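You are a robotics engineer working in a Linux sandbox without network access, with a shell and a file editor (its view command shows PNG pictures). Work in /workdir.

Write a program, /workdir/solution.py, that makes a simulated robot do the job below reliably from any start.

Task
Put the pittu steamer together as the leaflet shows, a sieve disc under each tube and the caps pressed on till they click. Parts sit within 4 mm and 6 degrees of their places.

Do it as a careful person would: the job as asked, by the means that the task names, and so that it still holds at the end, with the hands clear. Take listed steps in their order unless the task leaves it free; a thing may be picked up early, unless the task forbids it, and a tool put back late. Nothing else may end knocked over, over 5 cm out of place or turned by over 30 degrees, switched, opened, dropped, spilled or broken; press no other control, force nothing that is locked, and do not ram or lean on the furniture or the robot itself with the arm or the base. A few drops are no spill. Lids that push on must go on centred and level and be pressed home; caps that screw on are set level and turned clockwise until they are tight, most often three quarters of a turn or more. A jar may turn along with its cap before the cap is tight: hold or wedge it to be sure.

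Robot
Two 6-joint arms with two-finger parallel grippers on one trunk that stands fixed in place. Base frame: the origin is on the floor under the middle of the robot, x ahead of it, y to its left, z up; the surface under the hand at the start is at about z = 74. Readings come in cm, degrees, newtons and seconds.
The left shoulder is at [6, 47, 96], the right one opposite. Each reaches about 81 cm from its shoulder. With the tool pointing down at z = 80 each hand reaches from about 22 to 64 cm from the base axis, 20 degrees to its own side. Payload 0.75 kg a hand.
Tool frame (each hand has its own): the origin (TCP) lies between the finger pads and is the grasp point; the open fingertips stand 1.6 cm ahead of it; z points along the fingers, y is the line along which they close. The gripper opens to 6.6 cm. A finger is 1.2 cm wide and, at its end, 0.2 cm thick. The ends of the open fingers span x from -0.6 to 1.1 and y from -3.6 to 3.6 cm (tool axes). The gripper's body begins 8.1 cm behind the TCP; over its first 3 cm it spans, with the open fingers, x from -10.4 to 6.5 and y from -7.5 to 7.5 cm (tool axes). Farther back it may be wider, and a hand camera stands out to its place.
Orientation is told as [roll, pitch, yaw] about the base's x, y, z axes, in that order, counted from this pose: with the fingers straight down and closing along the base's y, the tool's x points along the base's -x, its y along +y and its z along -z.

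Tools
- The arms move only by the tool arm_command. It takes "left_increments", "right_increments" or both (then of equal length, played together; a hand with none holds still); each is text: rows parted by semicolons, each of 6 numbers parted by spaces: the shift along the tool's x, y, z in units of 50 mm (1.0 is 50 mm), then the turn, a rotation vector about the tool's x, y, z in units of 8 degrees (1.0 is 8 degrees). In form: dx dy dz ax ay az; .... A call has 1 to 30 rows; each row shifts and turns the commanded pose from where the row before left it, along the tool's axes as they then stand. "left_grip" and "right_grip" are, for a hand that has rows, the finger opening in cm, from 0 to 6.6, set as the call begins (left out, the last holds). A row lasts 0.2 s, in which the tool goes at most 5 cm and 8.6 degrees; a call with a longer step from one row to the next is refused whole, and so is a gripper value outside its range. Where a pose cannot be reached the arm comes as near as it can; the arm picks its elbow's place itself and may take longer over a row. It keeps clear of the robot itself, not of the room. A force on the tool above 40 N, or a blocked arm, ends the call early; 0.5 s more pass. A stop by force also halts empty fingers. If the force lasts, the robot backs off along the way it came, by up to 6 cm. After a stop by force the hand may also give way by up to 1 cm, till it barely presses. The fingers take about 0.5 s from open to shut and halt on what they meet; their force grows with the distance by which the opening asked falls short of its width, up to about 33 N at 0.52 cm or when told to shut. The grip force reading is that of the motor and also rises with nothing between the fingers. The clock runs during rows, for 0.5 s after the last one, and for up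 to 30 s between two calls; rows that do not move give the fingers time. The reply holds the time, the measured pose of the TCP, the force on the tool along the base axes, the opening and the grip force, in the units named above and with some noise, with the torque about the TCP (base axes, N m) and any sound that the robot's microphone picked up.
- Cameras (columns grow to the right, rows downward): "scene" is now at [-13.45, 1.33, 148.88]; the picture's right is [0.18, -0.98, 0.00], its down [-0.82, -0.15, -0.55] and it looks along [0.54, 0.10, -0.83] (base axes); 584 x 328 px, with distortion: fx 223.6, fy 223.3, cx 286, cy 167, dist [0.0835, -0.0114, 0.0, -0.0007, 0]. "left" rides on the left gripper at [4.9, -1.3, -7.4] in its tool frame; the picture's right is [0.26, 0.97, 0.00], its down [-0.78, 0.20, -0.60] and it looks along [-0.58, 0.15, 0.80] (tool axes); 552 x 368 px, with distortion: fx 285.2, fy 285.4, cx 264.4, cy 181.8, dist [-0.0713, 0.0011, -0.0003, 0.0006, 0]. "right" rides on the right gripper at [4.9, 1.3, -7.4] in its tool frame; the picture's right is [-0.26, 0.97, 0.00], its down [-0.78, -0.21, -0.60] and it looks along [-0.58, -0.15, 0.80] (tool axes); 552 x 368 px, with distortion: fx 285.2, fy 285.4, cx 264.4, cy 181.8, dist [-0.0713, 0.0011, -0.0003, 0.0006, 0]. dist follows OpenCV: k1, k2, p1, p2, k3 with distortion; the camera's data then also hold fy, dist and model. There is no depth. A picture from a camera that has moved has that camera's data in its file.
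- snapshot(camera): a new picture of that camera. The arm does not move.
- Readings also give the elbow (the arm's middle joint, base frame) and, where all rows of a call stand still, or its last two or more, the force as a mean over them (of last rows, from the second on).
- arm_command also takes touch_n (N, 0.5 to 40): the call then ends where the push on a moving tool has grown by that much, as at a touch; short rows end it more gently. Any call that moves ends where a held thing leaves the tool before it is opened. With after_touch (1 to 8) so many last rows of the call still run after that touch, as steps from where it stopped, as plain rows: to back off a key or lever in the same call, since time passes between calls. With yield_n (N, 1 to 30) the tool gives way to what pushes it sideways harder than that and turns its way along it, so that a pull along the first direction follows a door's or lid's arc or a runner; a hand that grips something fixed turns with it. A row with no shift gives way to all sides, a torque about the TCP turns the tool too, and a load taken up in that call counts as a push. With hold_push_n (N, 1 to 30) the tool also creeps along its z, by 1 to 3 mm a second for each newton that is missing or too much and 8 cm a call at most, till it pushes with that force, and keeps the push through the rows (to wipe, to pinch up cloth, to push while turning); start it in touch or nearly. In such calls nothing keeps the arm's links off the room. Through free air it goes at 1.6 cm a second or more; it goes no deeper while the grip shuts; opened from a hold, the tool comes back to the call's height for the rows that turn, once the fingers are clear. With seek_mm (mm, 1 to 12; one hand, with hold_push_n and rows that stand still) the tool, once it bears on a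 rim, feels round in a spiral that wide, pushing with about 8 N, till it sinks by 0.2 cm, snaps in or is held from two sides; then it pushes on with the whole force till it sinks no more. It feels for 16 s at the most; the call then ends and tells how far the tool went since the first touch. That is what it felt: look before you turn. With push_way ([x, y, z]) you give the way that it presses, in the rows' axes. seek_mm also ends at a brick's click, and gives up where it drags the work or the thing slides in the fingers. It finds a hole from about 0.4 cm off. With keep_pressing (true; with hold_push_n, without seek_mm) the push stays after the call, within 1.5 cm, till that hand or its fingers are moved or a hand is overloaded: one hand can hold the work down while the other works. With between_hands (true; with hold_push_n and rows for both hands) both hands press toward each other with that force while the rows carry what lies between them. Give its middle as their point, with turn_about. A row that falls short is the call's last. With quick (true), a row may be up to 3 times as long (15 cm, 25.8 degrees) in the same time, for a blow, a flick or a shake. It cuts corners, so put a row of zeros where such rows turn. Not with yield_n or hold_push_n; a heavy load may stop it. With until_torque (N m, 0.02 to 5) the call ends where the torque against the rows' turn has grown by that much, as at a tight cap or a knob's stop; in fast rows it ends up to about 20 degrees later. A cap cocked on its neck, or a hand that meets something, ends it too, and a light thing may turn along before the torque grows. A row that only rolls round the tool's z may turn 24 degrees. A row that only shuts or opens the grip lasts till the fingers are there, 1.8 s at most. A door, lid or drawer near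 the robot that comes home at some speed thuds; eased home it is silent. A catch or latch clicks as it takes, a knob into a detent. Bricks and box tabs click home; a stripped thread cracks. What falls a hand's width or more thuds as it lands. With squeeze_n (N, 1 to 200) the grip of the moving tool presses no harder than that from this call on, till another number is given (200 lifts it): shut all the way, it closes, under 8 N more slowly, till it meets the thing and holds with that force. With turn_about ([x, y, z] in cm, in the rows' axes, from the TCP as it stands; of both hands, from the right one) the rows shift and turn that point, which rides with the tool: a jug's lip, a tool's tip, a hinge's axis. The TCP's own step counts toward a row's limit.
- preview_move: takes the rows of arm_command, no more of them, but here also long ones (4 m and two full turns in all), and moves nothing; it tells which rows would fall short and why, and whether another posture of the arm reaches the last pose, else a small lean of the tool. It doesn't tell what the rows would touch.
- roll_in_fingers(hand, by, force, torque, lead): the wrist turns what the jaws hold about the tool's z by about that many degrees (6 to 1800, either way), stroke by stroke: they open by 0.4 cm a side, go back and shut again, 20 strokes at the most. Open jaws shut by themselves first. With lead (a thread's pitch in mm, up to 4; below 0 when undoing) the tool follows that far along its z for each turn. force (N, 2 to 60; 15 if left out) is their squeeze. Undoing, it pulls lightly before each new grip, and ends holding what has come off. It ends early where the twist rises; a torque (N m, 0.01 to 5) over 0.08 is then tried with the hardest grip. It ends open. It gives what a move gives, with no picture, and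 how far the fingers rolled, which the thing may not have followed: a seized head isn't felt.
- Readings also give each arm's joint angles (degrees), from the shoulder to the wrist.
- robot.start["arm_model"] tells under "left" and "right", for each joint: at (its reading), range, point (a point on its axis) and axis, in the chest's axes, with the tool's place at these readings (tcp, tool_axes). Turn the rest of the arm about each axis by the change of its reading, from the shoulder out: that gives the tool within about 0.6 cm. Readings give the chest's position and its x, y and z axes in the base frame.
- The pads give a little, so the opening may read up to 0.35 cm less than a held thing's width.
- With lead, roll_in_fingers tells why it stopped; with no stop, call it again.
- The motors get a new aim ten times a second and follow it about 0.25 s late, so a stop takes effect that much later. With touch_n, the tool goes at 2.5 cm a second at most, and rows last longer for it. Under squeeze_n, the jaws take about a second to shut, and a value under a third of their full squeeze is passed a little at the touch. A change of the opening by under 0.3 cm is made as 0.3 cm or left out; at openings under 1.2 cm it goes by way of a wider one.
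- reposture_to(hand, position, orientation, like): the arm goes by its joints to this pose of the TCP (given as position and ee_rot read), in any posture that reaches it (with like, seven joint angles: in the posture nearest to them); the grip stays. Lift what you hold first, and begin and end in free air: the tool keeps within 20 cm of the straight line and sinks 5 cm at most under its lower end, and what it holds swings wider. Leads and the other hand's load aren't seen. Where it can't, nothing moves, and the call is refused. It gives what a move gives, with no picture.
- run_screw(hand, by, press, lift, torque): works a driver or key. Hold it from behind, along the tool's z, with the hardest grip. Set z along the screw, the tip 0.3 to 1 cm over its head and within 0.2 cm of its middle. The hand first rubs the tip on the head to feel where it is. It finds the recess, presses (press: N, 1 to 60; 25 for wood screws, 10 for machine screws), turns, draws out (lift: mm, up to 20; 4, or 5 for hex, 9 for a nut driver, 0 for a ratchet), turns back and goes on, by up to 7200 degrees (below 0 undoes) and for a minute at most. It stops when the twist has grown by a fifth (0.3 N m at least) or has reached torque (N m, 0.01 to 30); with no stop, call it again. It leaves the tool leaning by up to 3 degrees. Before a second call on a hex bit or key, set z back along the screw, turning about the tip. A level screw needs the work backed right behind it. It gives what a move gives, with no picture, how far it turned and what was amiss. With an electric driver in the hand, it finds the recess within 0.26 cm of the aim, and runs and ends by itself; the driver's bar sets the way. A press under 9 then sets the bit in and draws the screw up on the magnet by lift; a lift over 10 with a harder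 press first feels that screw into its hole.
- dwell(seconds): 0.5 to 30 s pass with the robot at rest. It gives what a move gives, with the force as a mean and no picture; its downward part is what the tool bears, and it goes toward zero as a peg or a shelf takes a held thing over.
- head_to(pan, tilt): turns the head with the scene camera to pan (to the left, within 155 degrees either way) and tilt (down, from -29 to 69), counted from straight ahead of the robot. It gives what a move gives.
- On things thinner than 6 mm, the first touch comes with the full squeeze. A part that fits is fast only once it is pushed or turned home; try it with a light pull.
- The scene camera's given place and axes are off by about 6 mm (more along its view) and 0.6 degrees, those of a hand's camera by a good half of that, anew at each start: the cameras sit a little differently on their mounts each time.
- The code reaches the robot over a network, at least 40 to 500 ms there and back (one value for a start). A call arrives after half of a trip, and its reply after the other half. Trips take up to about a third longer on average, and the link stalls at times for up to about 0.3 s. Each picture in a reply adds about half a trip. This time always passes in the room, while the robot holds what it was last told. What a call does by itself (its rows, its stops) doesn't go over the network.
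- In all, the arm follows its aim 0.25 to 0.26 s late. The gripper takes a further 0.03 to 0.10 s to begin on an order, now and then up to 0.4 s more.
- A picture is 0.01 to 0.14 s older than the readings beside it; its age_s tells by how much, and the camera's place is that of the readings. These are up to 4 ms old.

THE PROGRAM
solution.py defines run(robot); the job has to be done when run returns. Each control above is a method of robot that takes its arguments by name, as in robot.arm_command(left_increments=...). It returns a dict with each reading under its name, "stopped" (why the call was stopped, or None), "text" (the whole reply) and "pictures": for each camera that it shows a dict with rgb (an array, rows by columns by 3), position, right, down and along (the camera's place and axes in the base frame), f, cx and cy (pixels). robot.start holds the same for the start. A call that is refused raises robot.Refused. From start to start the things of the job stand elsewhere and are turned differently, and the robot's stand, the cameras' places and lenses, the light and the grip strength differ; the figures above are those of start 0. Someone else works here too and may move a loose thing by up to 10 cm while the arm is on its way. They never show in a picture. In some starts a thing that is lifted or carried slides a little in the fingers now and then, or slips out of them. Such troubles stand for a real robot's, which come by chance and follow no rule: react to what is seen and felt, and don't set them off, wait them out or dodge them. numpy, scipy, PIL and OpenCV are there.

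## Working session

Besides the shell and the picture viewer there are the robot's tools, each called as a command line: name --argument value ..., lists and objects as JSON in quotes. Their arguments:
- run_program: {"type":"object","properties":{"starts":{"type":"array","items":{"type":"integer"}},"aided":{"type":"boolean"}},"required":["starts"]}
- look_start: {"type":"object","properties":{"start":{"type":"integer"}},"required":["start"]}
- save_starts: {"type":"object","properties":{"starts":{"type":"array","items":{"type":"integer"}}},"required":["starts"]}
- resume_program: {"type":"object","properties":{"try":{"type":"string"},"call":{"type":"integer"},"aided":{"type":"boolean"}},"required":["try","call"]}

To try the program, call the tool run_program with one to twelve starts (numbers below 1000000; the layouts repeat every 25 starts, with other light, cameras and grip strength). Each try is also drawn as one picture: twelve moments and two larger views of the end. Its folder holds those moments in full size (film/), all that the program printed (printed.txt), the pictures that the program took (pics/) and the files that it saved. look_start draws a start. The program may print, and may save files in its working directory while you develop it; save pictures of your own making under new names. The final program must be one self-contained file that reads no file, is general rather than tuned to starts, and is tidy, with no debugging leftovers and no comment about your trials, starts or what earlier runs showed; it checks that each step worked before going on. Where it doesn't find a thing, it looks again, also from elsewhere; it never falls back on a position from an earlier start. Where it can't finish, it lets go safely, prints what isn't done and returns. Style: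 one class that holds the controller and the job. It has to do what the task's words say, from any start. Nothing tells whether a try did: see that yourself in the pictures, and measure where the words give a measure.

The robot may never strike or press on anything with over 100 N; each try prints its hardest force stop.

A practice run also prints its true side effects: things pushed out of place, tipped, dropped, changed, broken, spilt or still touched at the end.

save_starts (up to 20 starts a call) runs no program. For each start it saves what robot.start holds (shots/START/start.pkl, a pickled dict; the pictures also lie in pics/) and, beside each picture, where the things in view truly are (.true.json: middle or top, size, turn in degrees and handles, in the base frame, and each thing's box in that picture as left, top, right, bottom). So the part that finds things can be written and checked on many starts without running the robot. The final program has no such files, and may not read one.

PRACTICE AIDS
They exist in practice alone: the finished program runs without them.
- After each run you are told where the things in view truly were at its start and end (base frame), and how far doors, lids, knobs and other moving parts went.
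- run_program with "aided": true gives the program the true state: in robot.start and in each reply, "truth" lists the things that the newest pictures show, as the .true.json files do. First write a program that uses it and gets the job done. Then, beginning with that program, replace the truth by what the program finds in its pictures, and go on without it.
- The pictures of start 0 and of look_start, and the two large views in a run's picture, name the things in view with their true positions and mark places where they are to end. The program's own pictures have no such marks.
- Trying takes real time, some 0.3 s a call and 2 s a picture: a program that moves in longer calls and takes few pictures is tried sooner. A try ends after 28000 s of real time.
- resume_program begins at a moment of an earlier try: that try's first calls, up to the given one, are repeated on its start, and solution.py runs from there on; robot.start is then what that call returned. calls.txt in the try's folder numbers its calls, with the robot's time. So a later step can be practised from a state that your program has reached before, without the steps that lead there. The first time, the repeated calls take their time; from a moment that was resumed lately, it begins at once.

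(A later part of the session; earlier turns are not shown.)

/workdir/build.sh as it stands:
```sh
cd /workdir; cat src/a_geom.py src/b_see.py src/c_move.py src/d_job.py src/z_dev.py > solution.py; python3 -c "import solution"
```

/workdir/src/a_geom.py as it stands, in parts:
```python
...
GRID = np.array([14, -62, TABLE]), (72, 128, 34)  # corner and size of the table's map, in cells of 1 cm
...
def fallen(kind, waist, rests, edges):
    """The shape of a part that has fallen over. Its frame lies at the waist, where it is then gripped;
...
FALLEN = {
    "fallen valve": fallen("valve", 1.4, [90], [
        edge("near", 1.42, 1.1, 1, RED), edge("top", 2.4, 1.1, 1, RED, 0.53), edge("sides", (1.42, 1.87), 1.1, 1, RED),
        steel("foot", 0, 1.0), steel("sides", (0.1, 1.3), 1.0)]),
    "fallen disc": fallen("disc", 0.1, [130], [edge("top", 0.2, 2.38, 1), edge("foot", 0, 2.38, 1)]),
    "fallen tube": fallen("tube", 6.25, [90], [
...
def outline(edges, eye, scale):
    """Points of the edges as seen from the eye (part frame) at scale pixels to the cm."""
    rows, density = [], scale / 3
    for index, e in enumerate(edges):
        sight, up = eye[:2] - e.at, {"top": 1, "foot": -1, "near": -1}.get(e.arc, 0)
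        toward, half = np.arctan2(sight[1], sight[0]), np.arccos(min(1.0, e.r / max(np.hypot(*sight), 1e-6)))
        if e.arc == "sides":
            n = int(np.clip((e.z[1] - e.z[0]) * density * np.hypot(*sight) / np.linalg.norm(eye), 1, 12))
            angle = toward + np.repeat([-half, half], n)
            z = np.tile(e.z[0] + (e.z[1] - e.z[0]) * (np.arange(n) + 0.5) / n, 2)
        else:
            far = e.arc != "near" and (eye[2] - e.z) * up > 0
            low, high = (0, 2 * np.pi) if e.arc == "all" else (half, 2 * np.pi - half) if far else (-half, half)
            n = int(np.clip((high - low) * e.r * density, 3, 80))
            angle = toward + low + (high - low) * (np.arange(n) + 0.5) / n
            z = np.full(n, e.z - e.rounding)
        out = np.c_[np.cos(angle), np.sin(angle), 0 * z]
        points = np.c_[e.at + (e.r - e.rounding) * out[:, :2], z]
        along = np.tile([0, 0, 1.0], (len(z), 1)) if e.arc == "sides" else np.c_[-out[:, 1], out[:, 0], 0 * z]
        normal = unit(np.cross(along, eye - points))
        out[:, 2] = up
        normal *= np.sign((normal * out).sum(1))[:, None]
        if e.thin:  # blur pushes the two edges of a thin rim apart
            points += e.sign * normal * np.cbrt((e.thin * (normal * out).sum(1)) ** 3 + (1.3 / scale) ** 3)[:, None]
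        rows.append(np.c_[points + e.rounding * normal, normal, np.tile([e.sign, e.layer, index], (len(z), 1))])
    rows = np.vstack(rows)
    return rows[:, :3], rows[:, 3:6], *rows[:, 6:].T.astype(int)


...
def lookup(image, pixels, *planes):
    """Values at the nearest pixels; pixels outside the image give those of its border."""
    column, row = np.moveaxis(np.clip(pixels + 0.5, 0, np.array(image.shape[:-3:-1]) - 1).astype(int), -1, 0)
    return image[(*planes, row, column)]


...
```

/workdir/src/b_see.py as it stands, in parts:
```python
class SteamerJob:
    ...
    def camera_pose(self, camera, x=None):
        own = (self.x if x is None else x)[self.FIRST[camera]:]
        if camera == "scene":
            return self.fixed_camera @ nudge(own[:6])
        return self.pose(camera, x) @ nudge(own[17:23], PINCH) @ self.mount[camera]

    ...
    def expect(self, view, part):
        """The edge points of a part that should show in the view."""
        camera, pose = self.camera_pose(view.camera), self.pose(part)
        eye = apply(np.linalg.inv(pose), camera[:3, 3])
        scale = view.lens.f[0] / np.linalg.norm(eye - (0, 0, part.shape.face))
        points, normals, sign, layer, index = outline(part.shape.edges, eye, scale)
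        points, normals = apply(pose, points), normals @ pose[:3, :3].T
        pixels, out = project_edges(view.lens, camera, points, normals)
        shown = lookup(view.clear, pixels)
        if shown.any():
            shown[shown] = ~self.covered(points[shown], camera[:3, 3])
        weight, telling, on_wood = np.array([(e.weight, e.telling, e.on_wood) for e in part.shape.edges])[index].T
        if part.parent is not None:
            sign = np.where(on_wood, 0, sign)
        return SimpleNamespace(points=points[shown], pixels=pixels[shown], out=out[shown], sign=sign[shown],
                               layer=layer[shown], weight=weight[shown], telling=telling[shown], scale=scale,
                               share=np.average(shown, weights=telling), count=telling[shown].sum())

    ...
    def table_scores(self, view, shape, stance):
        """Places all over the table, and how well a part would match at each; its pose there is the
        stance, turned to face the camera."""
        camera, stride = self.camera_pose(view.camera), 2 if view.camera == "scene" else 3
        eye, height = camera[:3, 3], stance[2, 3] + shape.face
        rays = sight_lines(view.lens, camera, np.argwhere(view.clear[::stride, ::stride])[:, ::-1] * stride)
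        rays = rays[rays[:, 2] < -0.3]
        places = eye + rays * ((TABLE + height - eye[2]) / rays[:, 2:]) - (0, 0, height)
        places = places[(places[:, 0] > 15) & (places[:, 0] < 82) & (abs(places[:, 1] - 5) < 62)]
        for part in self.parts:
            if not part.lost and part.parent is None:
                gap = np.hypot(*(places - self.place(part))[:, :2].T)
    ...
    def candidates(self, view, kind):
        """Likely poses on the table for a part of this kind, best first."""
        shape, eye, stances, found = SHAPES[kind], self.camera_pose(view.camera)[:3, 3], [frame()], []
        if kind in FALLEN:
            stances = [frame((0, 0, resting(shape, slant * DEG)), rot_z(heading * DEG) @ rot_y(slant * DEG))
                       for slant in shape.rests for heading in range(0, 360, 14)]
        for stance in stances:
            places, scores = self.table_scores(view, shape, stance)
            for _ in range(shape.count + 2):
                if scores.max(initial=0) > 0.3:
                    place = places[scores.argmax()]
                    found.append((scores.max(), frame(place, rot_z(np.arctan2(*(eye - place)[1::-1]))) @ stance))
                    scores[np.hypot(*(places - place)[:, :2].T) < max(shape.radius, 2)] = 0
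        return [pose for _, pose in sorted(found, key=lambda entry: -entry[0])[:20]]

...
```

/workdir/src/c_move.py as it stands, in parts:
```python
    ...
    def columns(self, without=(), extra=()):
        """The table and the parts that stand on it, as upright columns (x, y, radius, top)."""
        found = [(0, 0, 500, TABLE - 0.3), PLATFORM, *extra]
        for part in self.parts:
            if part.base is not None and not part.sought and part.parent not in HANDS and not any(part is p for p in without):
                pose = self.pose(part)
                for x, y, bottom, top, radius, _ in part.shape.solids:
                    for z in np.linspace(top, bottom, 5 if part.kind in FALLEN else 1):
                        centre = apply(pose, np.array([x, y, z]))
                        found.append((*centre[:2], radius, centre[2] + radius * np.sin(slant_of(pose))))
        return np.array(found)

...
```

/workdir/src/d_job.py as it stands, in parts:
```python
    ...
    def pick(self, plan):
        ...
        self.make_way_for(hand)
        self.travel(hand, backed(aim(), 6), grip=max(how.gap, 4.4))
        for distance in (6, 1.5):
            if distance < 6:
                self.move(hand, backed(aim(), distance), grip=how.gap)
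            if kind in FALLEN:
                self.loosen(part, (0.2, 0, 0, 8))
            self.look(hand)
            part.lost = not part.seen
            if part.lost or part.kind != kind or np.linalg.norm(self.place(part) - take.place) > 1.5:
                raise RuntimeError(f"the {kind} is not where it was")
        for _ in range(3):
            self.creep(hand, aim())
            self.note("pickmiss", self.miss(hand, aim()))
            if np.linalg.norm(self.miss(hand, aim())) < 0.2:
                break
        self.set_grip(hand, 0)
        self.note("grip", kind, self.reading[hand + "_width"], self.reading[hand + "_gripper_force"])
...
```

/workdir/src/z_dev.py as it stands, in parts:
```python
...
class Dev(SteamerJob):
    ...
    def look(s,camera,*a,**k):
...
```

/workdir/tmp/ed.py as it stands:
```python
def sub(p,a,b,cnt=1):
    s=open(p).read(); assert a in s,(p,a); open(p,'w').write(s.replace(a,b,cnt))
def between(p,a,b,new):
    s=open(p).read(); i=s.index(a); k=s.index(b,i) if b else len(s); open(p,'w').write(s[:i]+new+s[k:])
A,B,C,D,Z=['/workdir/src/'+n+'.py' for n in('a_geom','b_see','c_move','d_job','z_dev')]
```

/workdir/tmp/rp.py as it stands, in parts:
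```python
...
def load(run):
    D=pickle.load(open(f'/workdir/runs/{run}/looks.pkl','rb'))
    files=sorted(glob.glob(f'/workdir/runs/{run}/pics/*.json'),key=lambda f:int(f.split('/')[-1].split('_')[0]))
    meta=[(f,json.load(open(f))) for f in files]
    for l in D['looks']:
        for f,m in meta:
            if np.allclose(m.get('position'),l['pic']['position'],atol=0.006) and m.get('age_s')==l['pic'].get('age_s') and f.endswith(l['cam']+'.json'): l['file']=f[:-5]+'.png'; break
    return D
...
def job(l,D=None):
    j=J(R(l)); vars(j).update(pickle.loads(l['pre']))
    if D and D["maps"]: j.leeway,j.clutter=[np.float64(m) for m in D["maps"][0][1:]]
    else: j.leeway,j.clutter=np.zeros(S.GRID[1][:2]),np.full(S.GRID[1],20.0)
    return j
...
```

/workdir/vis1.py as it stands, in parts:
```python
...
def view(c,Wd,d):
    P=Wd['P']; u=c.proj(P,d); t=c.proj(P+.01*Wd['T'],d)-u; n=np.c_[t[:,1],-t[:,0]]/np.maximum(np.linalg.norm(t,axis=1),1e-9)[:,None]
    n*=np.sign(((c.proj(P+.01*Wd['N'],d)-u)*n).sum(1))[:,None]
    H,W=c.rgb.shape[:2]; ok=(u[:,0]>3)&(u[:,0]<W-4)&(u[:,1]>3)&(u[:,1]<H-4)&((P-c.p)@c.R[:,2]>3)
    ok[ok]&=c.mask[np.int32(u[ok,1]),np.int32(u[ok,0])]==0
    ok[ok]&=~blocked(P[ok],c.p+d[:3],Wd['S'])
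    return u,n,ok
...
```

View /workdir/tmp/v.png

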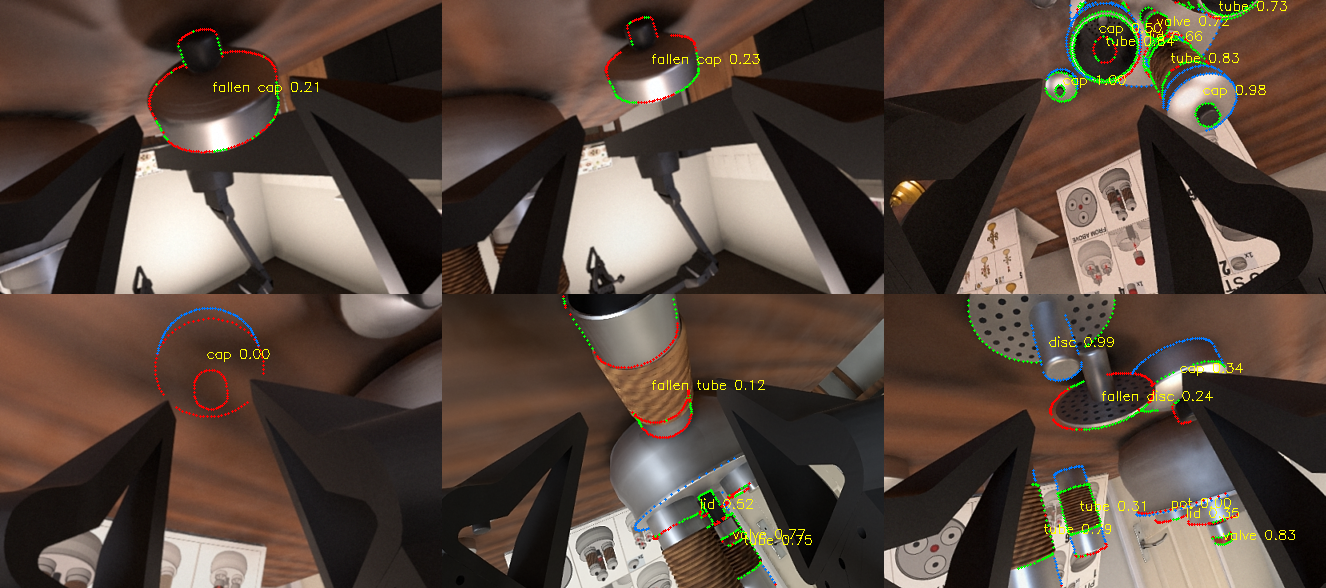

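```bash
cd /workdir; cat > tmp/e10.py <<'E'
from ed import *
sub(A,'''        out[:, 2] = up
''','''        out = np.c_[out[:, :2] * (np.sign(eye[2] - e.z) if e.arc == "near" else 1), up + 0 * z]
''')
sub(B,'''        if part.parent is not None:
            sign =''','''        if part.parent is not None or part.kind in FALLEN:
            sign =''')
sub(B,"camera, stride = self.camera_pose(view.camera), 2 if view.camera == \"scene\" else 3","camera, stride = self.camera_pose(view.camera), 2 if view.camera == \"scene\" else 3 if shape.count else 5")
sub(B,'''        for part in self.parts:
            if not part.lost and part.parent is None:
                gap =''','''        if not shape.count:
            places = places[lookup(self.clutter[..., 0], (places - GRID[0])[:, 1::-1]) > 0]
        for part in self.parts:
            if not part.lost and part.parent is None:
                gap =''')
sub(B,"key=lambda entry: -entry[0])[:20]]","key=lambda entry: -entry[0])[:14]]")
sub(D,"            part.lost = not part.seen\n","            part.lost |= not part.seen and kind not in FALLEN\n")
E
PYTHONPATH=tmp python3 tmp/e10.py; sh build.sh; cd tmp; cat > fk.py <<'E'
from rp import *
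import copy
V={'A':S.FALLEN['fallen cap'].edges}
e=S.edge
V['B']=S.fallen('cap',0.72,[],[e("top",1.44,2.73,1),e("sides",(0.1,1.34),2.75,1),e("foot",0,2.75,1),e("top",3.4,0.75,-1,rounding=0.22),e("sides",(2.28,3.15),0.75,-1)]).edges
V['C']=V['A'][:3]+V['B']
for run in ('020_start75','020_start81','020_start80','020_start87'):
    D=load(run); out=[]
    for l in D['looks']:
        if 'file' not in l or l['cam']=='scene': continue
        j=job(l,D); P=[p for p in j.parts if p.kind in S.FALLEN and not p.lost]
        if not P: continue
        r=[]
        for k in (V if P[0].name=='cap' else 'A'):
            j=job(l,D); p=[p for p in j.parts if p.kind in S.FALLEN and not p.lost][0]; j.discover=lambda *a:None
            if p.name=='cap': p.shape.edges=V[k]
            else: p.shape=S.FALLEN[p.kind]
            F=[]; j.note=lambda w,*a:F.append(a[0]); j.look(l['cam']); m=[x for x in (F[0] if F else []) if x[0]==p.kind]
            if m: r.append('%.2f'%(m[0][1] or 0))
        if r: out.append('%d%s%s:%s'%(l['n'],p.name[0],'*' if p.parent in S.HANDS else '','/'.join(r)))
    print(run,' '.join(out),flush=True)
E
OMP_NUM_THREADS=1 timeout 550 python3 fk.py
```

```text
020_start75 392c:0.92/0.91/0.91 402c:0.73/0.80/0.78 404c:0.72/0.89/0.81 408c*:0.83/0.91/0.89 410c*:0.74/0.89/0.81 420c:0.49/0.78/0.67 422c:0.41/0.86/0.64 431c:0.44/0.80/0.64 440c:0.49/0.81/0.67 442c:0.47/0.84/0.64 446c*:0.40/0.95/0.64 450c*:0.67/0.81/0.70 546c:0.72/0.57/0.70 548c:0.71/0.84/0.78 554c*:0.76/0.86/0.79 558c*:0.66/0.93/0.72
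020_start81 353c:0.75/0.63/0.77 355c:0.65/0.75/0.70 359c*:0.53/0.84/0.65 363c*:0.76/0.84/0.84 462c:0.88/0.70/0.81 464c:0.56/0.66/0.64 469c*:0.78/0.83/0.73 472c*:0.78/0.81/0.77 485c:0.87/0.91/0.90 487c:0.82/0.77/0.81 491c*:0.87/0.93/0.78 495c*:0.54/0.86/0.68
020_start80 277t:0.60 312t:0.64 314t:0.56 324t:0.60 326t:0.56 330t*:0.58 335t*:0.50
020_start87 164d:0.43 167d:0.50 192d:0.20 200d:0.43 207d:0.18 212d:0.47 215d:0.66 218d:0.88 220d:0.77 222d:0.89 225d:0.65 228d:0.79 230d:0.80 246d:0.45 253d:0.26 258d:0.41 261d:0.58 264d:0.90 266d:0.37 268d:0.22 271d:0.42 274d:0.58 281d:0.51 286d:0.53 289d:0.81 292d:0.29 296d:0.90 299d:0.51 302d:0.83 312d:0.19 316d:0.43 323d:0.05 331d:0.57 334d:0.96 336d:0.40 359d:0.60 366d:0.91 369d:0.64 373d:0.24 394d:0.88 396d:0.82 399d:0.89 402d:0.58 405d:0.90 431d:0.42 438d:0.56 441d:0.54 445d:0.32 458d:0.41 465d:0.15 470d:0.49 473d:0.57 476d:0.88 478d:0.39 480d:0.87 483d:0.74 486d:0.68 488d:0.81
```

```bash
cd /workdir && wc -l src/*.py && cat build.sh && cat src/a_geom.py
```

```text
  493 src/a_geom.py
  360 src/b_see.py
  379 src/c_move.py
  396 src/d_job.py
   73 src/z_dev.py
 1701 total
cd /workdir; cat src/a_geom.py src/b_see.py src/c_move.py src/d_job.py src/z_dev.py > solution.py; python3 -c "import solution"
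"""Puts the pittu steamer together: lid, valve weight, sieve discs, tubes and caps.

Lengths are in cm, angles in radians, poses are 4 x 4 matrices. One Kalman filter holds the
errors of the arms and cameras together with the poses of the parts; it is fed by fitting the
parts' outlines to the edges in each picture.
"""
import re
from contextlib import suppress
from itertools import product
from types import SimpleNamespace

import cv2
import numpy as np
from scipy.ndimage import distance_transform_edt, map_coordinates
from scipy.optimize import least_squares
from scipy.spatial.transform import Rotation

DEG = np.pi / 180
TABLE = 74.0
HANDS = ("left", "right")
SIDE = {"left": -1, "right": 1}
SHOULDER = {"left": np.array([6.0, 47.0, 96.0]), "right": np.array([6.0, -47.0, 96.0])}
DOWN = np.diag([-1.0, 1.0, -1.0])
OPEN = 6.6
PINCH = np.array([0.3, 0.0, 1.0])  # middle of the finger pads, tool frame
STICTION = np.array([0.27, 0.58, 0.34, 0.11, 0.11, 0.28]) * DEG  # usual lag of each joint as it breaks loose
STIFFNESS = np.array([80, 300, 260, 60, 110, 30]) * 100  # of each joint, N cm to the radian
WANDER = np.array([0.06, 0.08, 0.10, 0.20, 0.20, 0.20]) * DEG  # joint errors that change with posture
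GREY, ORANGE, RED, EITHER = range(4)  # layers of a picture; the last is grey with edges of either sign
PLATFORM = (-982, 0, 1000, 84)  # what the arms stand on, as a column (x, y, radius, top)
GRID = np.array([14, -62, TABLE]), (72, 128, 34)  # corner and size of the table's map, in cells of 1 cm


# ---------------------------------------------------------------- poses and arm kinematics

def turn(vector):
    return cv2.Rodrigues(np.asarray(vector, float))[0]


def rot_y(angle):
    c, s = np.cos(angle), np.sin(angle)
    return np.array([[c, 0, s], [0, 1, 0], [-s, 0, c]])


def rot_z(angle):
    c, s = np.cos(angle), np.sin(angle)
    return np.array([[c, -s, 0], [s, c, 0], [0, 0, 1]])


def rotvec(matrix):
    return Rotation.from_matrix(matrix).as_rotvec()


def frame(place=(0, 0, 0), axes=np.eye(3)):
    pose = np.eye(4)
    pose[:3, :3], pose[:3, 3] = axes, place
    return pose


def nudge(error, pivot=np.zeros(3)):
    """Pose that shifts by error[:3] and turns by error[3:] about the pivot."""
    axes = turn(error[3:])
    return frame(error[:3] + pivot - axes @ pivot, axes)


def raised(pose, height):
    return frame((0, 0, height)) @ pose


def apply(pose, points):
    return points @ pose[:3, :3].T + pose[:3, 3]


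def unit(vectors):
    return vectors / np.maximum(np.linalg.norm(vectors, axis=-1, keepdims=True), 1e-9)


def bearing(hand, place):
    offset = place[:2] - SHOULDER[hand][:2]
    return np.arctan2(offset[1], offset[0])


def tool_axes(heading, tilt):
    """Fingers pointing down, leaning out toward the heading by tilt, closing level."""
    return rot_z(heading) @ rot_y(-tilt) @ DOWN


def forward(hand, q):
    side = SIDE[hand]
    upper = rot_z(side * q[0]) @ rot_y(q[1])
    fore = upper @ rot_y(q[2])
    axes = fore @ rot_z(side * q[3]) @ rot_y(q[4]) @ rot_z(side * q[5])
    return frame(SHOULDER[hand] + upper @ [5.96, 0, 30] + 30 * fore[:, 2] + 19.97 * axes[:, 2], axes)


def inverse(hand, pose):
    """Joint angles for a tool pose; the arm is stretched where the pose is out of reach."""
    side, upper, crank = SIDE[hand], np.hypot(5.96, 30), np.arctan2(5.96, 30)
    wrist = pose[:3, 3] - 19.97 * pose[:3, 2] - SHOULDER[hand]
    waist = np.arctan2(wrist[1], wrist[0])
    bend = np.arccos(np.clip((wrist @ wrist - upper ** 2 - 900) / (60 * upper), -1, 1))
    shoulder = (np.arctan2(np.hypot(*wrist[:2]), wrist[2]) - crank
                - np.arctan2(30 * np.sin(bend), upper + 30 * np.cos(bend)))
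    rest = (rot_z(waist) @ rot_y(shoulder + bend + crank)).T @ pose[:3, :3]
    return np.array([side * waist, shoulder, bend + crank, side * np.arctan2(rest[1, 2], rest[0, 2]),
                     np.arccos(np.clip(rest[2, 2], -1, 1)), side * np.arctan2(rest[2, 1], -rest[2, 0])])


def jacobian(hand, q, point):
    """Shift of a point of the tool frame for a turn of each joint."""
    place = apply(forward(hand, q), point)
    return np.array([apply(forward(hand, q + 1e-5 * step), point) - place for step in np.eye(6)]).T / 1e-5


# ---------------------------------------------------------------- shapes of the parts

def edge(arc, z, r, sign, layer=GREY, rounding=0.0, at=(0.0, 0.0), thin=0.0, weight=1.0):
    """A circle about the z axis ('all', its 'near' half, or the half of a 'top' or 'foot' that lies on
    the outline) or the two 'sides' of a cylinder. sign is 1 where the picture's layer falls outward,
    -1 where it rises."""
    return SimpleNamespace(arc=arc, z=z, r=r, sign=sign, layer=layer, rounding=rounding, at=np.array(at), thin=thin,
                           weight=weight if sign else 0.3, telling=weight * abs(sign),
                           on_wood=sign == 1 and layer == GREY and not thin)


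def rim(z, outer, inner, at=(0.0, 0.0)):
    """The two edges of a thin bright rim."""
    return [edge("all", z, (outer + inner) / 2, sign, at=at, thin=(outer - inner) / 2) for sign in (1, -1)]


SOCKETS = [5.1 * np.array([np.cos(a), np.sin(a)]) for a in np.arange(3) * 120 * DEG]
# face: height of the outline that is looked for; proof: match needed to believe a new find;
# solids: upright hollow cylinders (x, y, bottom, top, outer radius, inner radius)
SHAPES = {
    "pot": SimpleNamespace(
        count=1, radius=9.3, height=8.8, face=8.8, proof=0.55,
        edges=rim(8.8, 8.47, 8.18),
        solids=[(0, 0, 0, 8.8, 8.49, 8.16), (0, 0, 1, 7, 9.2, 8.16)]),
    "lid": SimpleNamespace(
        count=1, radius=8.8, height=6.0, face=1.1, proof=0.55,
        edges=[edge("all", 1.07, 8.81, 1), edge("near", 1.19, 0.86, -1), edge("top", 4.6, 0.86, -1),
               edge("sides", (1.3, 4.4), 0.86, -1)]
        + [e for at in SOCKETS for e in rim(2.94, 2.8, 2.6, at) + [edge("all", 1.18, 0.63, -1, at=at)]],
        solids=[(0, 0, 0.9, 1.1, 8.8, 0), (0, 0, 1, 4.5, 0.86, 0), (0, 0, 4, 5.9, 0.3, 0)]
        + [(*at, 1, 2.94, 2.82, 2.58) for at in SOCKETS]),
    "valve": SimpleNamespace(
        count=1, radius=1.1, height=2.4, face=1.9, proof=0.8,
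        edges=[edge("near", 1.42, 1.1, 1, RED), edge("top", 2.4, 1.1, 1, RED, 0.53),
               edge("sides", (1.42, 1.87), 1.1, 1, RED)],
        solids=[(0, 0, 0, 2.1, 1.1, 0)]),
    "disc": SimpleNamespace(
        count=3, radius=2.4, height=2.4, face=0.2, proof=0.8,
        edges=[edge("all", 0.2, 2.38, 1), edge("sides", (0.4, 2.1), 0.59, 0),
               edge("top", 2.4, 0.59, 0, rounding=0.1)],
        solids=[(0, 0, 0, 0.2, 2.38, 0), (0, 0, 0, 2.4, 0.59, 0)]),
    "tube": SimpleNamespace(
        count=3, radius=2.65, height=12.5, face=12.5, proof=0.55,
        edges=[*rim(12.5, 2.41, 2.21),
               edge("sides", (9.8, 12.3), 2.42, 0), edge("sides", (3.25, 9.2), 2.58, 1, ORANGE, weight=0.2),
               edge("near", 9.42, 2.4, -1, ORANGE, weight=0.4), edge("near", 3.04, 2.6, 1, ORANGE, weight=0.15),
               edge("near", 0, 2.42, 0), edge("sides", (0.2, 2.6), 2.42, 0)],
        solids=[(0, 0, 0, 12.5, 2.42, 2.19), (0, 0, 3.15, 9.27, 2.58, 2.19)]),
    "cap": SimpleNamespace(
        count=3, radius=2.8, height=3.4, face=1.5, proof=0.8,
        edges=[edge("all", 1.44, 2.73, 1), edge("near", 2.28, 0.75, -1),
               edge("top", 3.4, 0.75, -1, rounding=0.22), edge("sides", (2.28, 3.15), 0.75, -1),
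               edge("near", 0, 2.75, 0), edge("sides", (0.1, 1.34), 2.75, 0)],
        solids=[(0, 0, 0, 1.44, 2.73, 0), (0, 0, 0, 1.84, 2.0, 0), (0, 0, 0, 2.14, 1.2, 0),
                (0, 0, 0, 3.3, 0.75, 0)]),
}


def fallen(kind, waist, rests, edges):
    """The shape of a part that has fallen over. Its frame lies at the waist, where it is then gripped;
    rests are the slants (degrees) at which it comes to lie."""
    for e in edges:
        e.z = np.subtract(e.z, waist)
    return SimpleNamespace(count=0, radius=SHAPES[kind].radius, face=0, proof=0.7, edges=edges, rests=rests,
                           solids=np.subtract(SHAPES[kind].solids, (0, 0, waist, waist, 0, 0)))


def steel(arc, z, r):
    return edge(arc, z, r, -1, ORANGE)


FALLEN = {
    "fallen valve": fallen("valve", 1.4, [90], [
        edge("near", 1.42, 1.1, 1, RED), edge("top", 2.4, 1.1, 1, RED, 0.53), edge("sides", (1.42, 1.87), 1.1, 1, RED),
        steel("foot", 0, 1.0), steel("sides", (0.1, 1.3), 1.0)]),
    "fallen disc": fallen("disc", 0.1, [130], [edge("top", 0.2, 2.38, 1), edge("foot", 0, 2.38, 1)]),
    "fallen tube": fallen("tube", 6.25, [90], [
        steel("top", 12.5, 2.42), edge("sides", (9.6, 12.3), 2.42, 1), steel("near", 9.42, 2.42),
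        edge("near", 3.04, 2.42, 1, ORANGE), edge("sides", (0.2, 2.9), 2.42, 1), steel("foot", 0, 2.42)]),
    "fallen cap": fallen("cap", 0.72, [137, 90], [
        steel("top", 1.44, 2.73), steel("sides", (0.1, 1.34), 2.75), steel("foot", 0, 2.75),
        edge("top", 3.4, 0.75, -1, rounding=0.22), edge("sides", (2.28, 3.15), 0.75, -1)]),
}
SHAPES.update(FALLEN)


def resting(shape, slant):
    """Height of a part's frame when it touches the table, slanted by so much."""
    return max(radius * abs(np.sin(slant)) - z * np.cos(slant) for _, _, *ends, radius, _ in shape.solids for z in ends)


def slant_of(pose):
    return np.arccos(np.clip(pose[2, 2], -1, 1))


def outline(edges, eye, scale):
    """Points of the edges as seen from the eye (part frame) at scale pixels to the cm."""
    rows, density = [], scale / 3
    for index, e in enumerate(edges):
        sight, up = eye[:2] - e.at, {"top": 1, "foot": -1, "near": -1}.get(e.arc, 0)
        toward, half = np.arctan2(sight[1], sight[0]), np.arccos(min(1.0, e.r / max(np.hypot(*sight), 1e-6)))
        if e.arc == "sides":
            n = int(np.clip((e.z[1] - e.z[0]) * density * np.hypot(*sight) / np.linalg.norm(eye), 1, 12))
            angle = toward + np.repeat([-half, half], n)
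            z = np.tile(e.z[0] + (e.z[1] - e.z[0]) * (np.arange(n) + 0.5) / n, 2)
        else:
            far = e.arc != "near" and (eye[2] - e.z) * up > 0
            low, high = (0, 2 * np.pi) if e.arc == "all" else (half, 2 * np.pi - half) if far else (-half, half)
            n = int(np.clip((high - low) * e.r * density, 3, 80))
            angle = toward + low + (high - low) * (np.arange(n) + 0.5) / n
            z = np.full(n, e.z - e.rounding)
        out = np.c_[np.cos(angle), np.sin(angle), 0 * z]
        points = np.c_[e.at + (e.r - e.rounding) * out[:, :2], z]
        along = np.tile([0, 0, 1.0], (len(z), 1)) if e.arc == "sides" else np.c_[-out[:, 1], out[:, 0], 0 * z]
        normal = unit(np.cross(along, eye - points))
        out = np.c_[out[:, :2] * (np.sign(eye[2] - e.z) if e.arc == "near" else 1), up + 0 * z]
        normal *= np.sign((normal * out).sum(1))[:, None]
        if e.thin:  # blur pushes the two edges of a thin rim apart
            points += e.sign * normal * np.cbrt((e.thin * (normal * out).sum(1)) ** 3 + (1.3 / scale) ** 3)[:, None]
        rows.append(np.c_[points + e.rounding * normal, normal, np.tile([e.sign, e.layer, index], (len(z), 1))])
    rows = np.vstack(rows)
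    return rows[:, :3], rows[:, 3:6], *rows[:, 6:].T.astype(int)


def hidden(points, eye, solids, margin=0.06):
    """Which of the points the solids hide from the eye (all in one frame)."""
    ray = eye - points
    rise = np.where(abs(ray[:, 2]) < 1e-6, 1e-6, ray[:, 2])
    covered = np.zeros(len(points), bool)
    for x, y, bottom, top, outer, inner in solids:
        enter, leave = np.sort(np.clip((np.c_[bottom + margin, top - margin] - points[:, 2:]) / rise[:, None], 0, 1)).T
        start = points[:, :2] - (x, y)
        nearest = np.clip(-(start * ray[:, :2]).sum(1) / np.maximum((ray[:, :2] ** 2).sum(1), 1e-9), enter, leave)
        least, first, last = (np.hypot(*(start + t[:, None] * ray[:, :2]).T) for t in (nearest, enter, leave))
        covered |= (leave > enter) & (least < outer - margin) & (np.maximum(first, last) > inner + margin * (inner > 0))
    return covered


# ---------------------------------------------------------------- pictures

def lens_of(picture):
    return SimpleNamespace(f=np.array([picture["f"], picture["fy"]]), c=np.array([picture["cx"], picture["cy"]]),
                           dist=np.array(picture["dist"], float), size=np.array(picture["rgb"].shape[1::-1]))


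def project(lens, camera, points):
    """Pixels of the points; far outside the picture for points that the lens cannot see."""
    local = (points - camera[:3, 3]) @ camera[:3, :3]
    depth = np.maximum(local[..., 2], 0.01)
    x, y = local[..., 0] / depth, local[..., 1] / depth
    r = np.minimum(x * x + y * y, 3)
    k1, k2, p1, p2 = lens.dist[:4]
    scale = 1 + k1 * r + k2 * r * r
    bent = [x * scale + np.clip(2 * p1 * x * y + p2 * (r + 2 * x * x), -0.1, 0.1),
            y * scale + np.clip(p1 * (r + 2 * y * y) + 2 * p2 * x * y, -0.1, 0.1)]
    return np.stack(bent, -1) * lens.f + lens.c


def project_edges(lens, camera, points, normals):
    """Pixels of edge points, and the outward normals of the edges in the picture."""
    pixels = project(lens, camera, points)
    along = project(lens, camera, points + 0.01 * unit(np.cross(normals, camera[:3, 3] - points))) - pixels
    return pixels, unit(np.stack([along[..., 1], -along[..., 0]], -1))


def sight_lines(lens, camera, pixels):
    matrix = np.array([[lens.f[0], 0, lens.c[0]], [0, lens.f[1], lens.c[1]], [0, 0, 1]])
    flat = cv2.undistortPoints(pixels.astype(float)[:, None], matrix, lens.dist)[:, 0]
    return np.c_[flat, np.ones(len(flat))] @ camera[:3, :3].T


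def lookup(image, pixels, *planes):
    """Values at the nearest pixels; pixels outside the image give those of its border."""
    column, row = np.moveaxis(np.clip(pixels + 0.5, 0, np.array(image.shape[:-3:-1]) - 1).astype(int), -1, 0)
    return image[(*planes, row, column)]


def layers_of(rgb):
    red, green, blue = cv2.split(cv2.GaussianBlur(rgb.astype(np.float32), (0, 0), 0.7))
    return np.array([(green + 2 * blue) / 450, 2 * (red - blue) / (red + blue + 30),
                     2 * (red - green) / (red + green + 30)])


def wood_of(layers, clear):
    """Where the picture has the colour of the table top."""
    red = cv2.GaussianBlur(layers[RED], (0, 0), 1.2)
    yellow = cv2.GaussianBlur(layers[ORANGE], (0, 0), 1.2) - 1.4 * red
    brown = clear & (red > 0.24)
    if not brown.any():
        return brown
    return clear & (red > 0.56 * np.median(red[brown])) & (yellow < np.median(yellow[brown]) + 0.14)


def slopes_of(layers):
    """Gradients of the layers (x, y), saturating toward unit length."""
    dy, dx = np.gradient([1.5 * np.sqrt(layers[GREY]), *layers[1:]], axis=(1, 2))
    return np.array([dx, dy]) / np.sqrt(dx * dx + dy * dy + 0.025 ** 2)


def edge_maps(slopes, clear):
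    """For each layer and each of 12 directions: is there an edge within some 3 pixels? (half size)"""
    maps = []
    for dx, dy in slopes.swapaxes(0, 1) * clear:
        for angle in np.arange(12) * 30 * DEG:
            match = np.maximum(dx * np.float32(np.cos(angle)) + dy * np.float32(np.sin(angle)), 0) ** 4
            maps.append(cv2.GaussianBlur(cv2.dilate(match, np.ones((3, 3)))[::2, ::2], (0, 0), 0.8))
    maps = np.array(maps + [np.maximum(maps[n], maps[(n + 6) % 12]) for n in range(12)])
    maps[:, [0, -1]] = maps[:, :, [0, -1]] = 0
    return maps


def edge_plane(normals, sign, layer):
    direction = np.round(np.arctan2(normals[..., 1], normals[..., 0]) / (30 * DEG)).astype(int) + 6 * (sign > 0)
    return np.where(sign, layer, EITHER) * 12 + direction % 12


def find_edges(layers, pixels, normals, sign, layer, reach, bias=1.0):
    """Offset and contrast of the best edge within reach along each normal."""
    offsets = np.arange(-reach - 1.5, reach + 1.51, 0.5)
    probes = pixels[:, None] + offsets[:, None] * normals[:, None]
    values = map_coordinates(layers, [np.repeat(layer[:, None], len(offsets), 1), probes[..., 1], probes[..., 0]],
                             order=1, mode="nearest")
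    fall, offsets = values[:, :-4] - values[:, 4:], offsets[2:-2]
    fall = np.where(sign[:, None] == 0, abs(fall), sign[:, None] * fall)
    left, middle, right = fall[:, :-2], fall[:, 1:-1], fall[:, 2:]
    peaks = np.where((middle >= right) & (middle > left), np.maximum(middle, 0), 0)
    best = np.arange(len(pixels)), (np.sqrt(peaks) * np.exp(-bias * (offsets[1:-1] / reach) ** 2)).argmax(1)
    bend = np.minimum(left[best] - 2 * middle[best] + right[best], -1e-9)
    return offsets[1:-1][best[1]] + np.clip(0.25 * (left[best] - right[best]) / bend, -0.5, 0.5), peaks[best]


def nominal_mount(hand):
    along = unit(np.array([-0.5765, -0.1525 * SIDE[hand], 0.8027]))
    down = unit(np.cross(along, [-0.2557 * SIDE[hand], 0.9668, 0]))
    return frame((4.85, 1.27 * SIDE[hand], -7.42), np.c_[np.cross(down, along), down, along])


def fit_mount(hand, pictures, width):
    """Pose of a hand's camera in the tool frame, from the edges of the open fingers."""
    lens, nominal = lens_of(pictures[0]), nominal_mount(hand)
    light = np.mean([picture["rgb"].max(2) for picture in pictures], 0)
    layers = np.log(cv2.GaussianBlur(light, (0, 0), 0.7) + 30)[None]
    back, across = np.linspace(0.3, 4, 16)[:, None], np.linspace(0.2, 0.8, 8)[:, None]
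    lines = [((-0.143, 0, 1.516) + back * (-0.352, 0.095, -1), (-1, -1, 0)),
             ((-0.143, 0, 1.516) + across * (0.969, 0, 0), (0, -1, 1)),
             ((0.826, 0.226, 1.516) + 0.8 * back * (0.201, 0.433, -1), (1, 1, 0))]
    points, normals = [], []
    for mirror in ((1, 1, 1), (1, -1, 1)):
        for line, out in lines:
            points.append((line + (0, width / 2, 0)) * mirror)
            normal = unit(np.cross(points[-1][1] - points[-1][0], nominal[:3, 3] - points[-1]))
            normals.append(normal * np.sign(normal @ np.multiply(out, mirror))[:, None])
    points, normals = np.vstack(points), np.vstack(normals)
    error, zero = np.zeros(6), np.zeros(len(points), int)
    for reach in (40, 30, 20, 12, 8, 5, 3, 2, 2):
        pixels, out = project_edges(lens, nominal @ nudge(error), points, normals)
        offset, contrast = find_edges(layers, pixels, out, zero, zero, reach, bias=0)

        def misfit(e):
            shift = ((project(lens, nominal @ nudge(e), points) - pixels) * out).sum(1)
            return np.r_[(shift - offset) * np.clip(contrast / 0.25, 0, 1), e[:3] / 0.3, e[3:] / (0.1 * DEG)]

        error = least_squares(misfit, error, loss="soft_l1", f_scale=max(0.5, reach / 6),
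                              x_scale=[1, 1, 1, DEG, DEG, DEG]).x
    return nominal @ nudge(error)


def finger_mask(lens, mount, width):
    mask = np.zeros(lens.size[::-1], np.uint8)
    blade = [(x, y, 1.55 - t) for t in np.linspace(0, 7, 12)
             for x in (-0.15 - 0.352 * t, 0.83 + 0.21 * t) for y in (0.09 * t, 0.23 + 0.44 * min(t, 5.5))]
    hub = [(2.1 * np.cos(a), y, 2.1 * np.sin(a) - 4.4) for a in np.arange(0, 360, 20) * DEG for y in (1, 4.7)]
    for solid in (blade, hub):
        for side in (-1, 1):
            corners = project(lens, mount, np.add(solid, (0, width / 2, 0)) * (1, side, 1))
            cv2.fillConvexPoly(mask, cv2.convexHull(np.int32(np.clip(corners, -2000, 2000))), 1)
    return cv2.dilate(mask, cv2.getStructuringElement(cv2.MORPH_ELLIPSE, (11, 11))) > 0


# ---------------------------------------------------------------- the hand among the things

# How each kind is handled. tip: height of the fingertips over its foot; widths: least and most opening
# when it is held; gap: opening to come and go with; depth: how far it sinks into its seat; mouth: radius
# of the seat's rim; tilt: most lean of the tool at the seat; seat: height of the seat over the table;
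# slants: those from which a fallen part comes to stand when it is let go. Angles are in degrees.
HANDLING = {
    "lid": SimpleNamespace(tip=3.1, widths=(1.2, 2.0), gap=3.6, depth=1.0, mouth=8.3, tilt=45, seat=8.0),
    "valve": SimpleNamespace(tip=0.8, widths=(1.6, 2.5), gap=3.9, depth=1.4, mouth=0.9, tilt=35, seat=12.8),
    "disc": SimpleNamespace(tip=1.0, widths=(0.8, 1.25), gap=3.0, depth=1.8, mouth=2.7, tilt=20, seat=9.2),
    "tube": SimpleNamespace(tip=10.0, widths=(4.3, 5.4), gap=OPEN, depth=1.6, mouth=2.7, tilt=15, seat=9.4),
    "cap": SimpleNamespace(tip=2.42, widths=(1.25, 1.7), gap=3.4, depth=1.2, mouth=2.3, tilt=20, seat=20.7),
    "fallen valve": SimpleNamespace(tip=0, widths=(1.6, 2.5), gap=4.4, depth=1, slants=(0, 10, 20)),
    "fallen disc": SimpleNamespace(tip=0, widths=(4.0, 5.0), gap=OPEN, depth=1, slants=(15, 30, 45)),
    "fallen tube": SimpleNamespace(tip=0, widths=(4.3, 5.4), gap=OPEN, depth=1, slants=(0, 180)),
    "fallen cap": SimpleNamespace(tip=0, widths=(4.9, 5.8), gap=OPEN, depth=1, slants=(15, 30, 45)),
}
TILTS = np.arange(0, 76, 5) * DEG  # tool's lean away from the shoulder
SWINGS = np.array([-90, -65, -45, -30, -15, 0, 15, 30, 45, 65, 90]) * DEG  # tool's heading off the arm's
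ROLLS = np.arange(-40, 41, 10) * DEG  # of the fingers round a fallen part
NO_PLAN = SimpleNamespace(cost=np.inf)


def box(xs, ys, zs):
    return np.stack(np.meshgrid(xs, ys, zs), -1).reshape(-1, 3)


def ring(radius, count):
    around = np.arange(count) * 2 * np.pi / count
    return radius * np.c_[np.cos(around), np.sin(around), 0 * around]


def hand_points(hand, width):
    """Points on the outside of a gripper, tool frame."""
    fingers = [(x, side * (width / 2 + 0.23 + 0.43 * min(t, 5.5)), 1.5 - t) for side in (-1, 1)
               for t in (0, 1.2, 2.5, 4, 5.5, 7.5) for x in (-0.15 - 0.35 * t, 0.83 + 0.2 * t)]
    hubs = box((-2, 2), np.array([-1, 1]) * (width / 2 + 4.6), (-3,))
    return np.vstack([fingers, hubs, box((3.3, 6.4), 1.27 * SIDE[hand] + np.array([-1.5, 1.5]), (-5.9, -9)),
                      box((-3.5, 0, 3.5), np.linspace(-7.5, 7.5, 7), (-8.1, -11)),
                      box((-10.4, -7), (-2.3, 0, 2.3), (-8.1, -13)), box((-4, 0, 4), (-3, 3), (-14, -18, -22))])


def forearm_points(hand, q):
    upper = rot_z(SIDE[hand] * q[0]) @ rot_y(q[1])
    return apply(frame(SHOULDER[hand] + upper @ [5.96, 0, 30], upper @ rot_y(q[2])),
                 box((3.5,), (-3, 0, 3), np.linspace(6, 30, 7)))


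def within_reach(q, margin=0.0):
    return q[1] < (68 - margin) * DEG and q[2] > (31 + 5 * margin) * DEG


def within_limits(q, margin=0.0):
    """Also keeps the wrist from its stops, and from stretching straight."""
    return within_reach(q, margin) and 12 * DEG < q[4] < 122 * DEG and abs(q[3]) < 115 * DEG and abs(q[5]) < 170 * DEG


def clearance(points, columns):
    """Least distance from the points to upright columns (x, y, radius, top)."""
    across = np.hypot(points[:, :1] - columns[:, 0], points[:, 1:2] - columns[:, 1]) - columns[:, 2]
    return np.maximum(across, points[:, 2:] - columns[:, 3]).min(initial=20)


def sweep(hand, start, end):
    """Poses from start to end, round the shoulder, easing in and out."""
    ends = []
    for pose in (start, end):
        heading = bearing(hand, pose[:3, 3])
        ends.append((heading, frame(axes=rot_z(-heading)) @ frame(-SHOULDER[hand]) @ pose))
    (first, near), (last, far) = ends
    twist = rotvec(near[:3, :3].T @ far[:3, :3])
    length = np.hypot(np.linalg.norm(far[:3, 3] - near[:3, 3]), (last - first) * max(near[0, 3], far[0, 3]))
    count = 2 + int(max(length / 2.6, (np.linalg.norm(twist) + abs(last - first)) / (4.6 * DEG)))
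    return [frame(SHOULDER[hand], rot_z(first + t * (last - first)))
            @ frame(near[:3, 3] + t * (far[:3, 3] - near[:3, 3]), near[:3, :3] @ turn(t * twist))
            for t in (1 - np.cos(np.pi * np.arange(1, count + 1) / count)) / 2]


def grasp_pose(kind, place, heading, tilt, slant=0.0, roll=0.0):
    """Tool pose that holds a part with this tilt to its axis. A fallen part slants toward the heading,
    and the fingers may be rolled round it."""
    axes = rot_z(heading) @ rot_y(slant) @ tool_axes(roll, tilt)
    height = 0 if kind in FALLEN else HANDLING[kind].tip + 0.52 * (np.cos(tilt) + np.sin(tilt))
    return frame(place + (0, 0, height) - axes @ PINCH, axes)


def stop(place, swing, slant=0.0, roll=0.0):
    """One end of a carry: where and how the part is held there."""
    return SimpleNamespace(place=place, swing=swing, slant=slant, roll=roll)


def backed(pose, distance):
    return pose @ frame((0, 0, -distance))


# Stations for looking: bearing (degrees), reach, height, swing of the tool (degrees).
PARK = (0, 26, 108, 0)
STATIONS = {"left": [(38, 26, 108, 0), (12, 24, 108, 10), (18, 48, 104, -15), (38, 50, 104, 0), (58, 48, 104, 20),
                     (60, 30, 108, -20)],
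            "right": [(58, 32, 108, -10), (58, 50, 104, 20), (40, 50, 104, 0), (25, 46, 104, 10), (35, 28, 108, 10)]}
```

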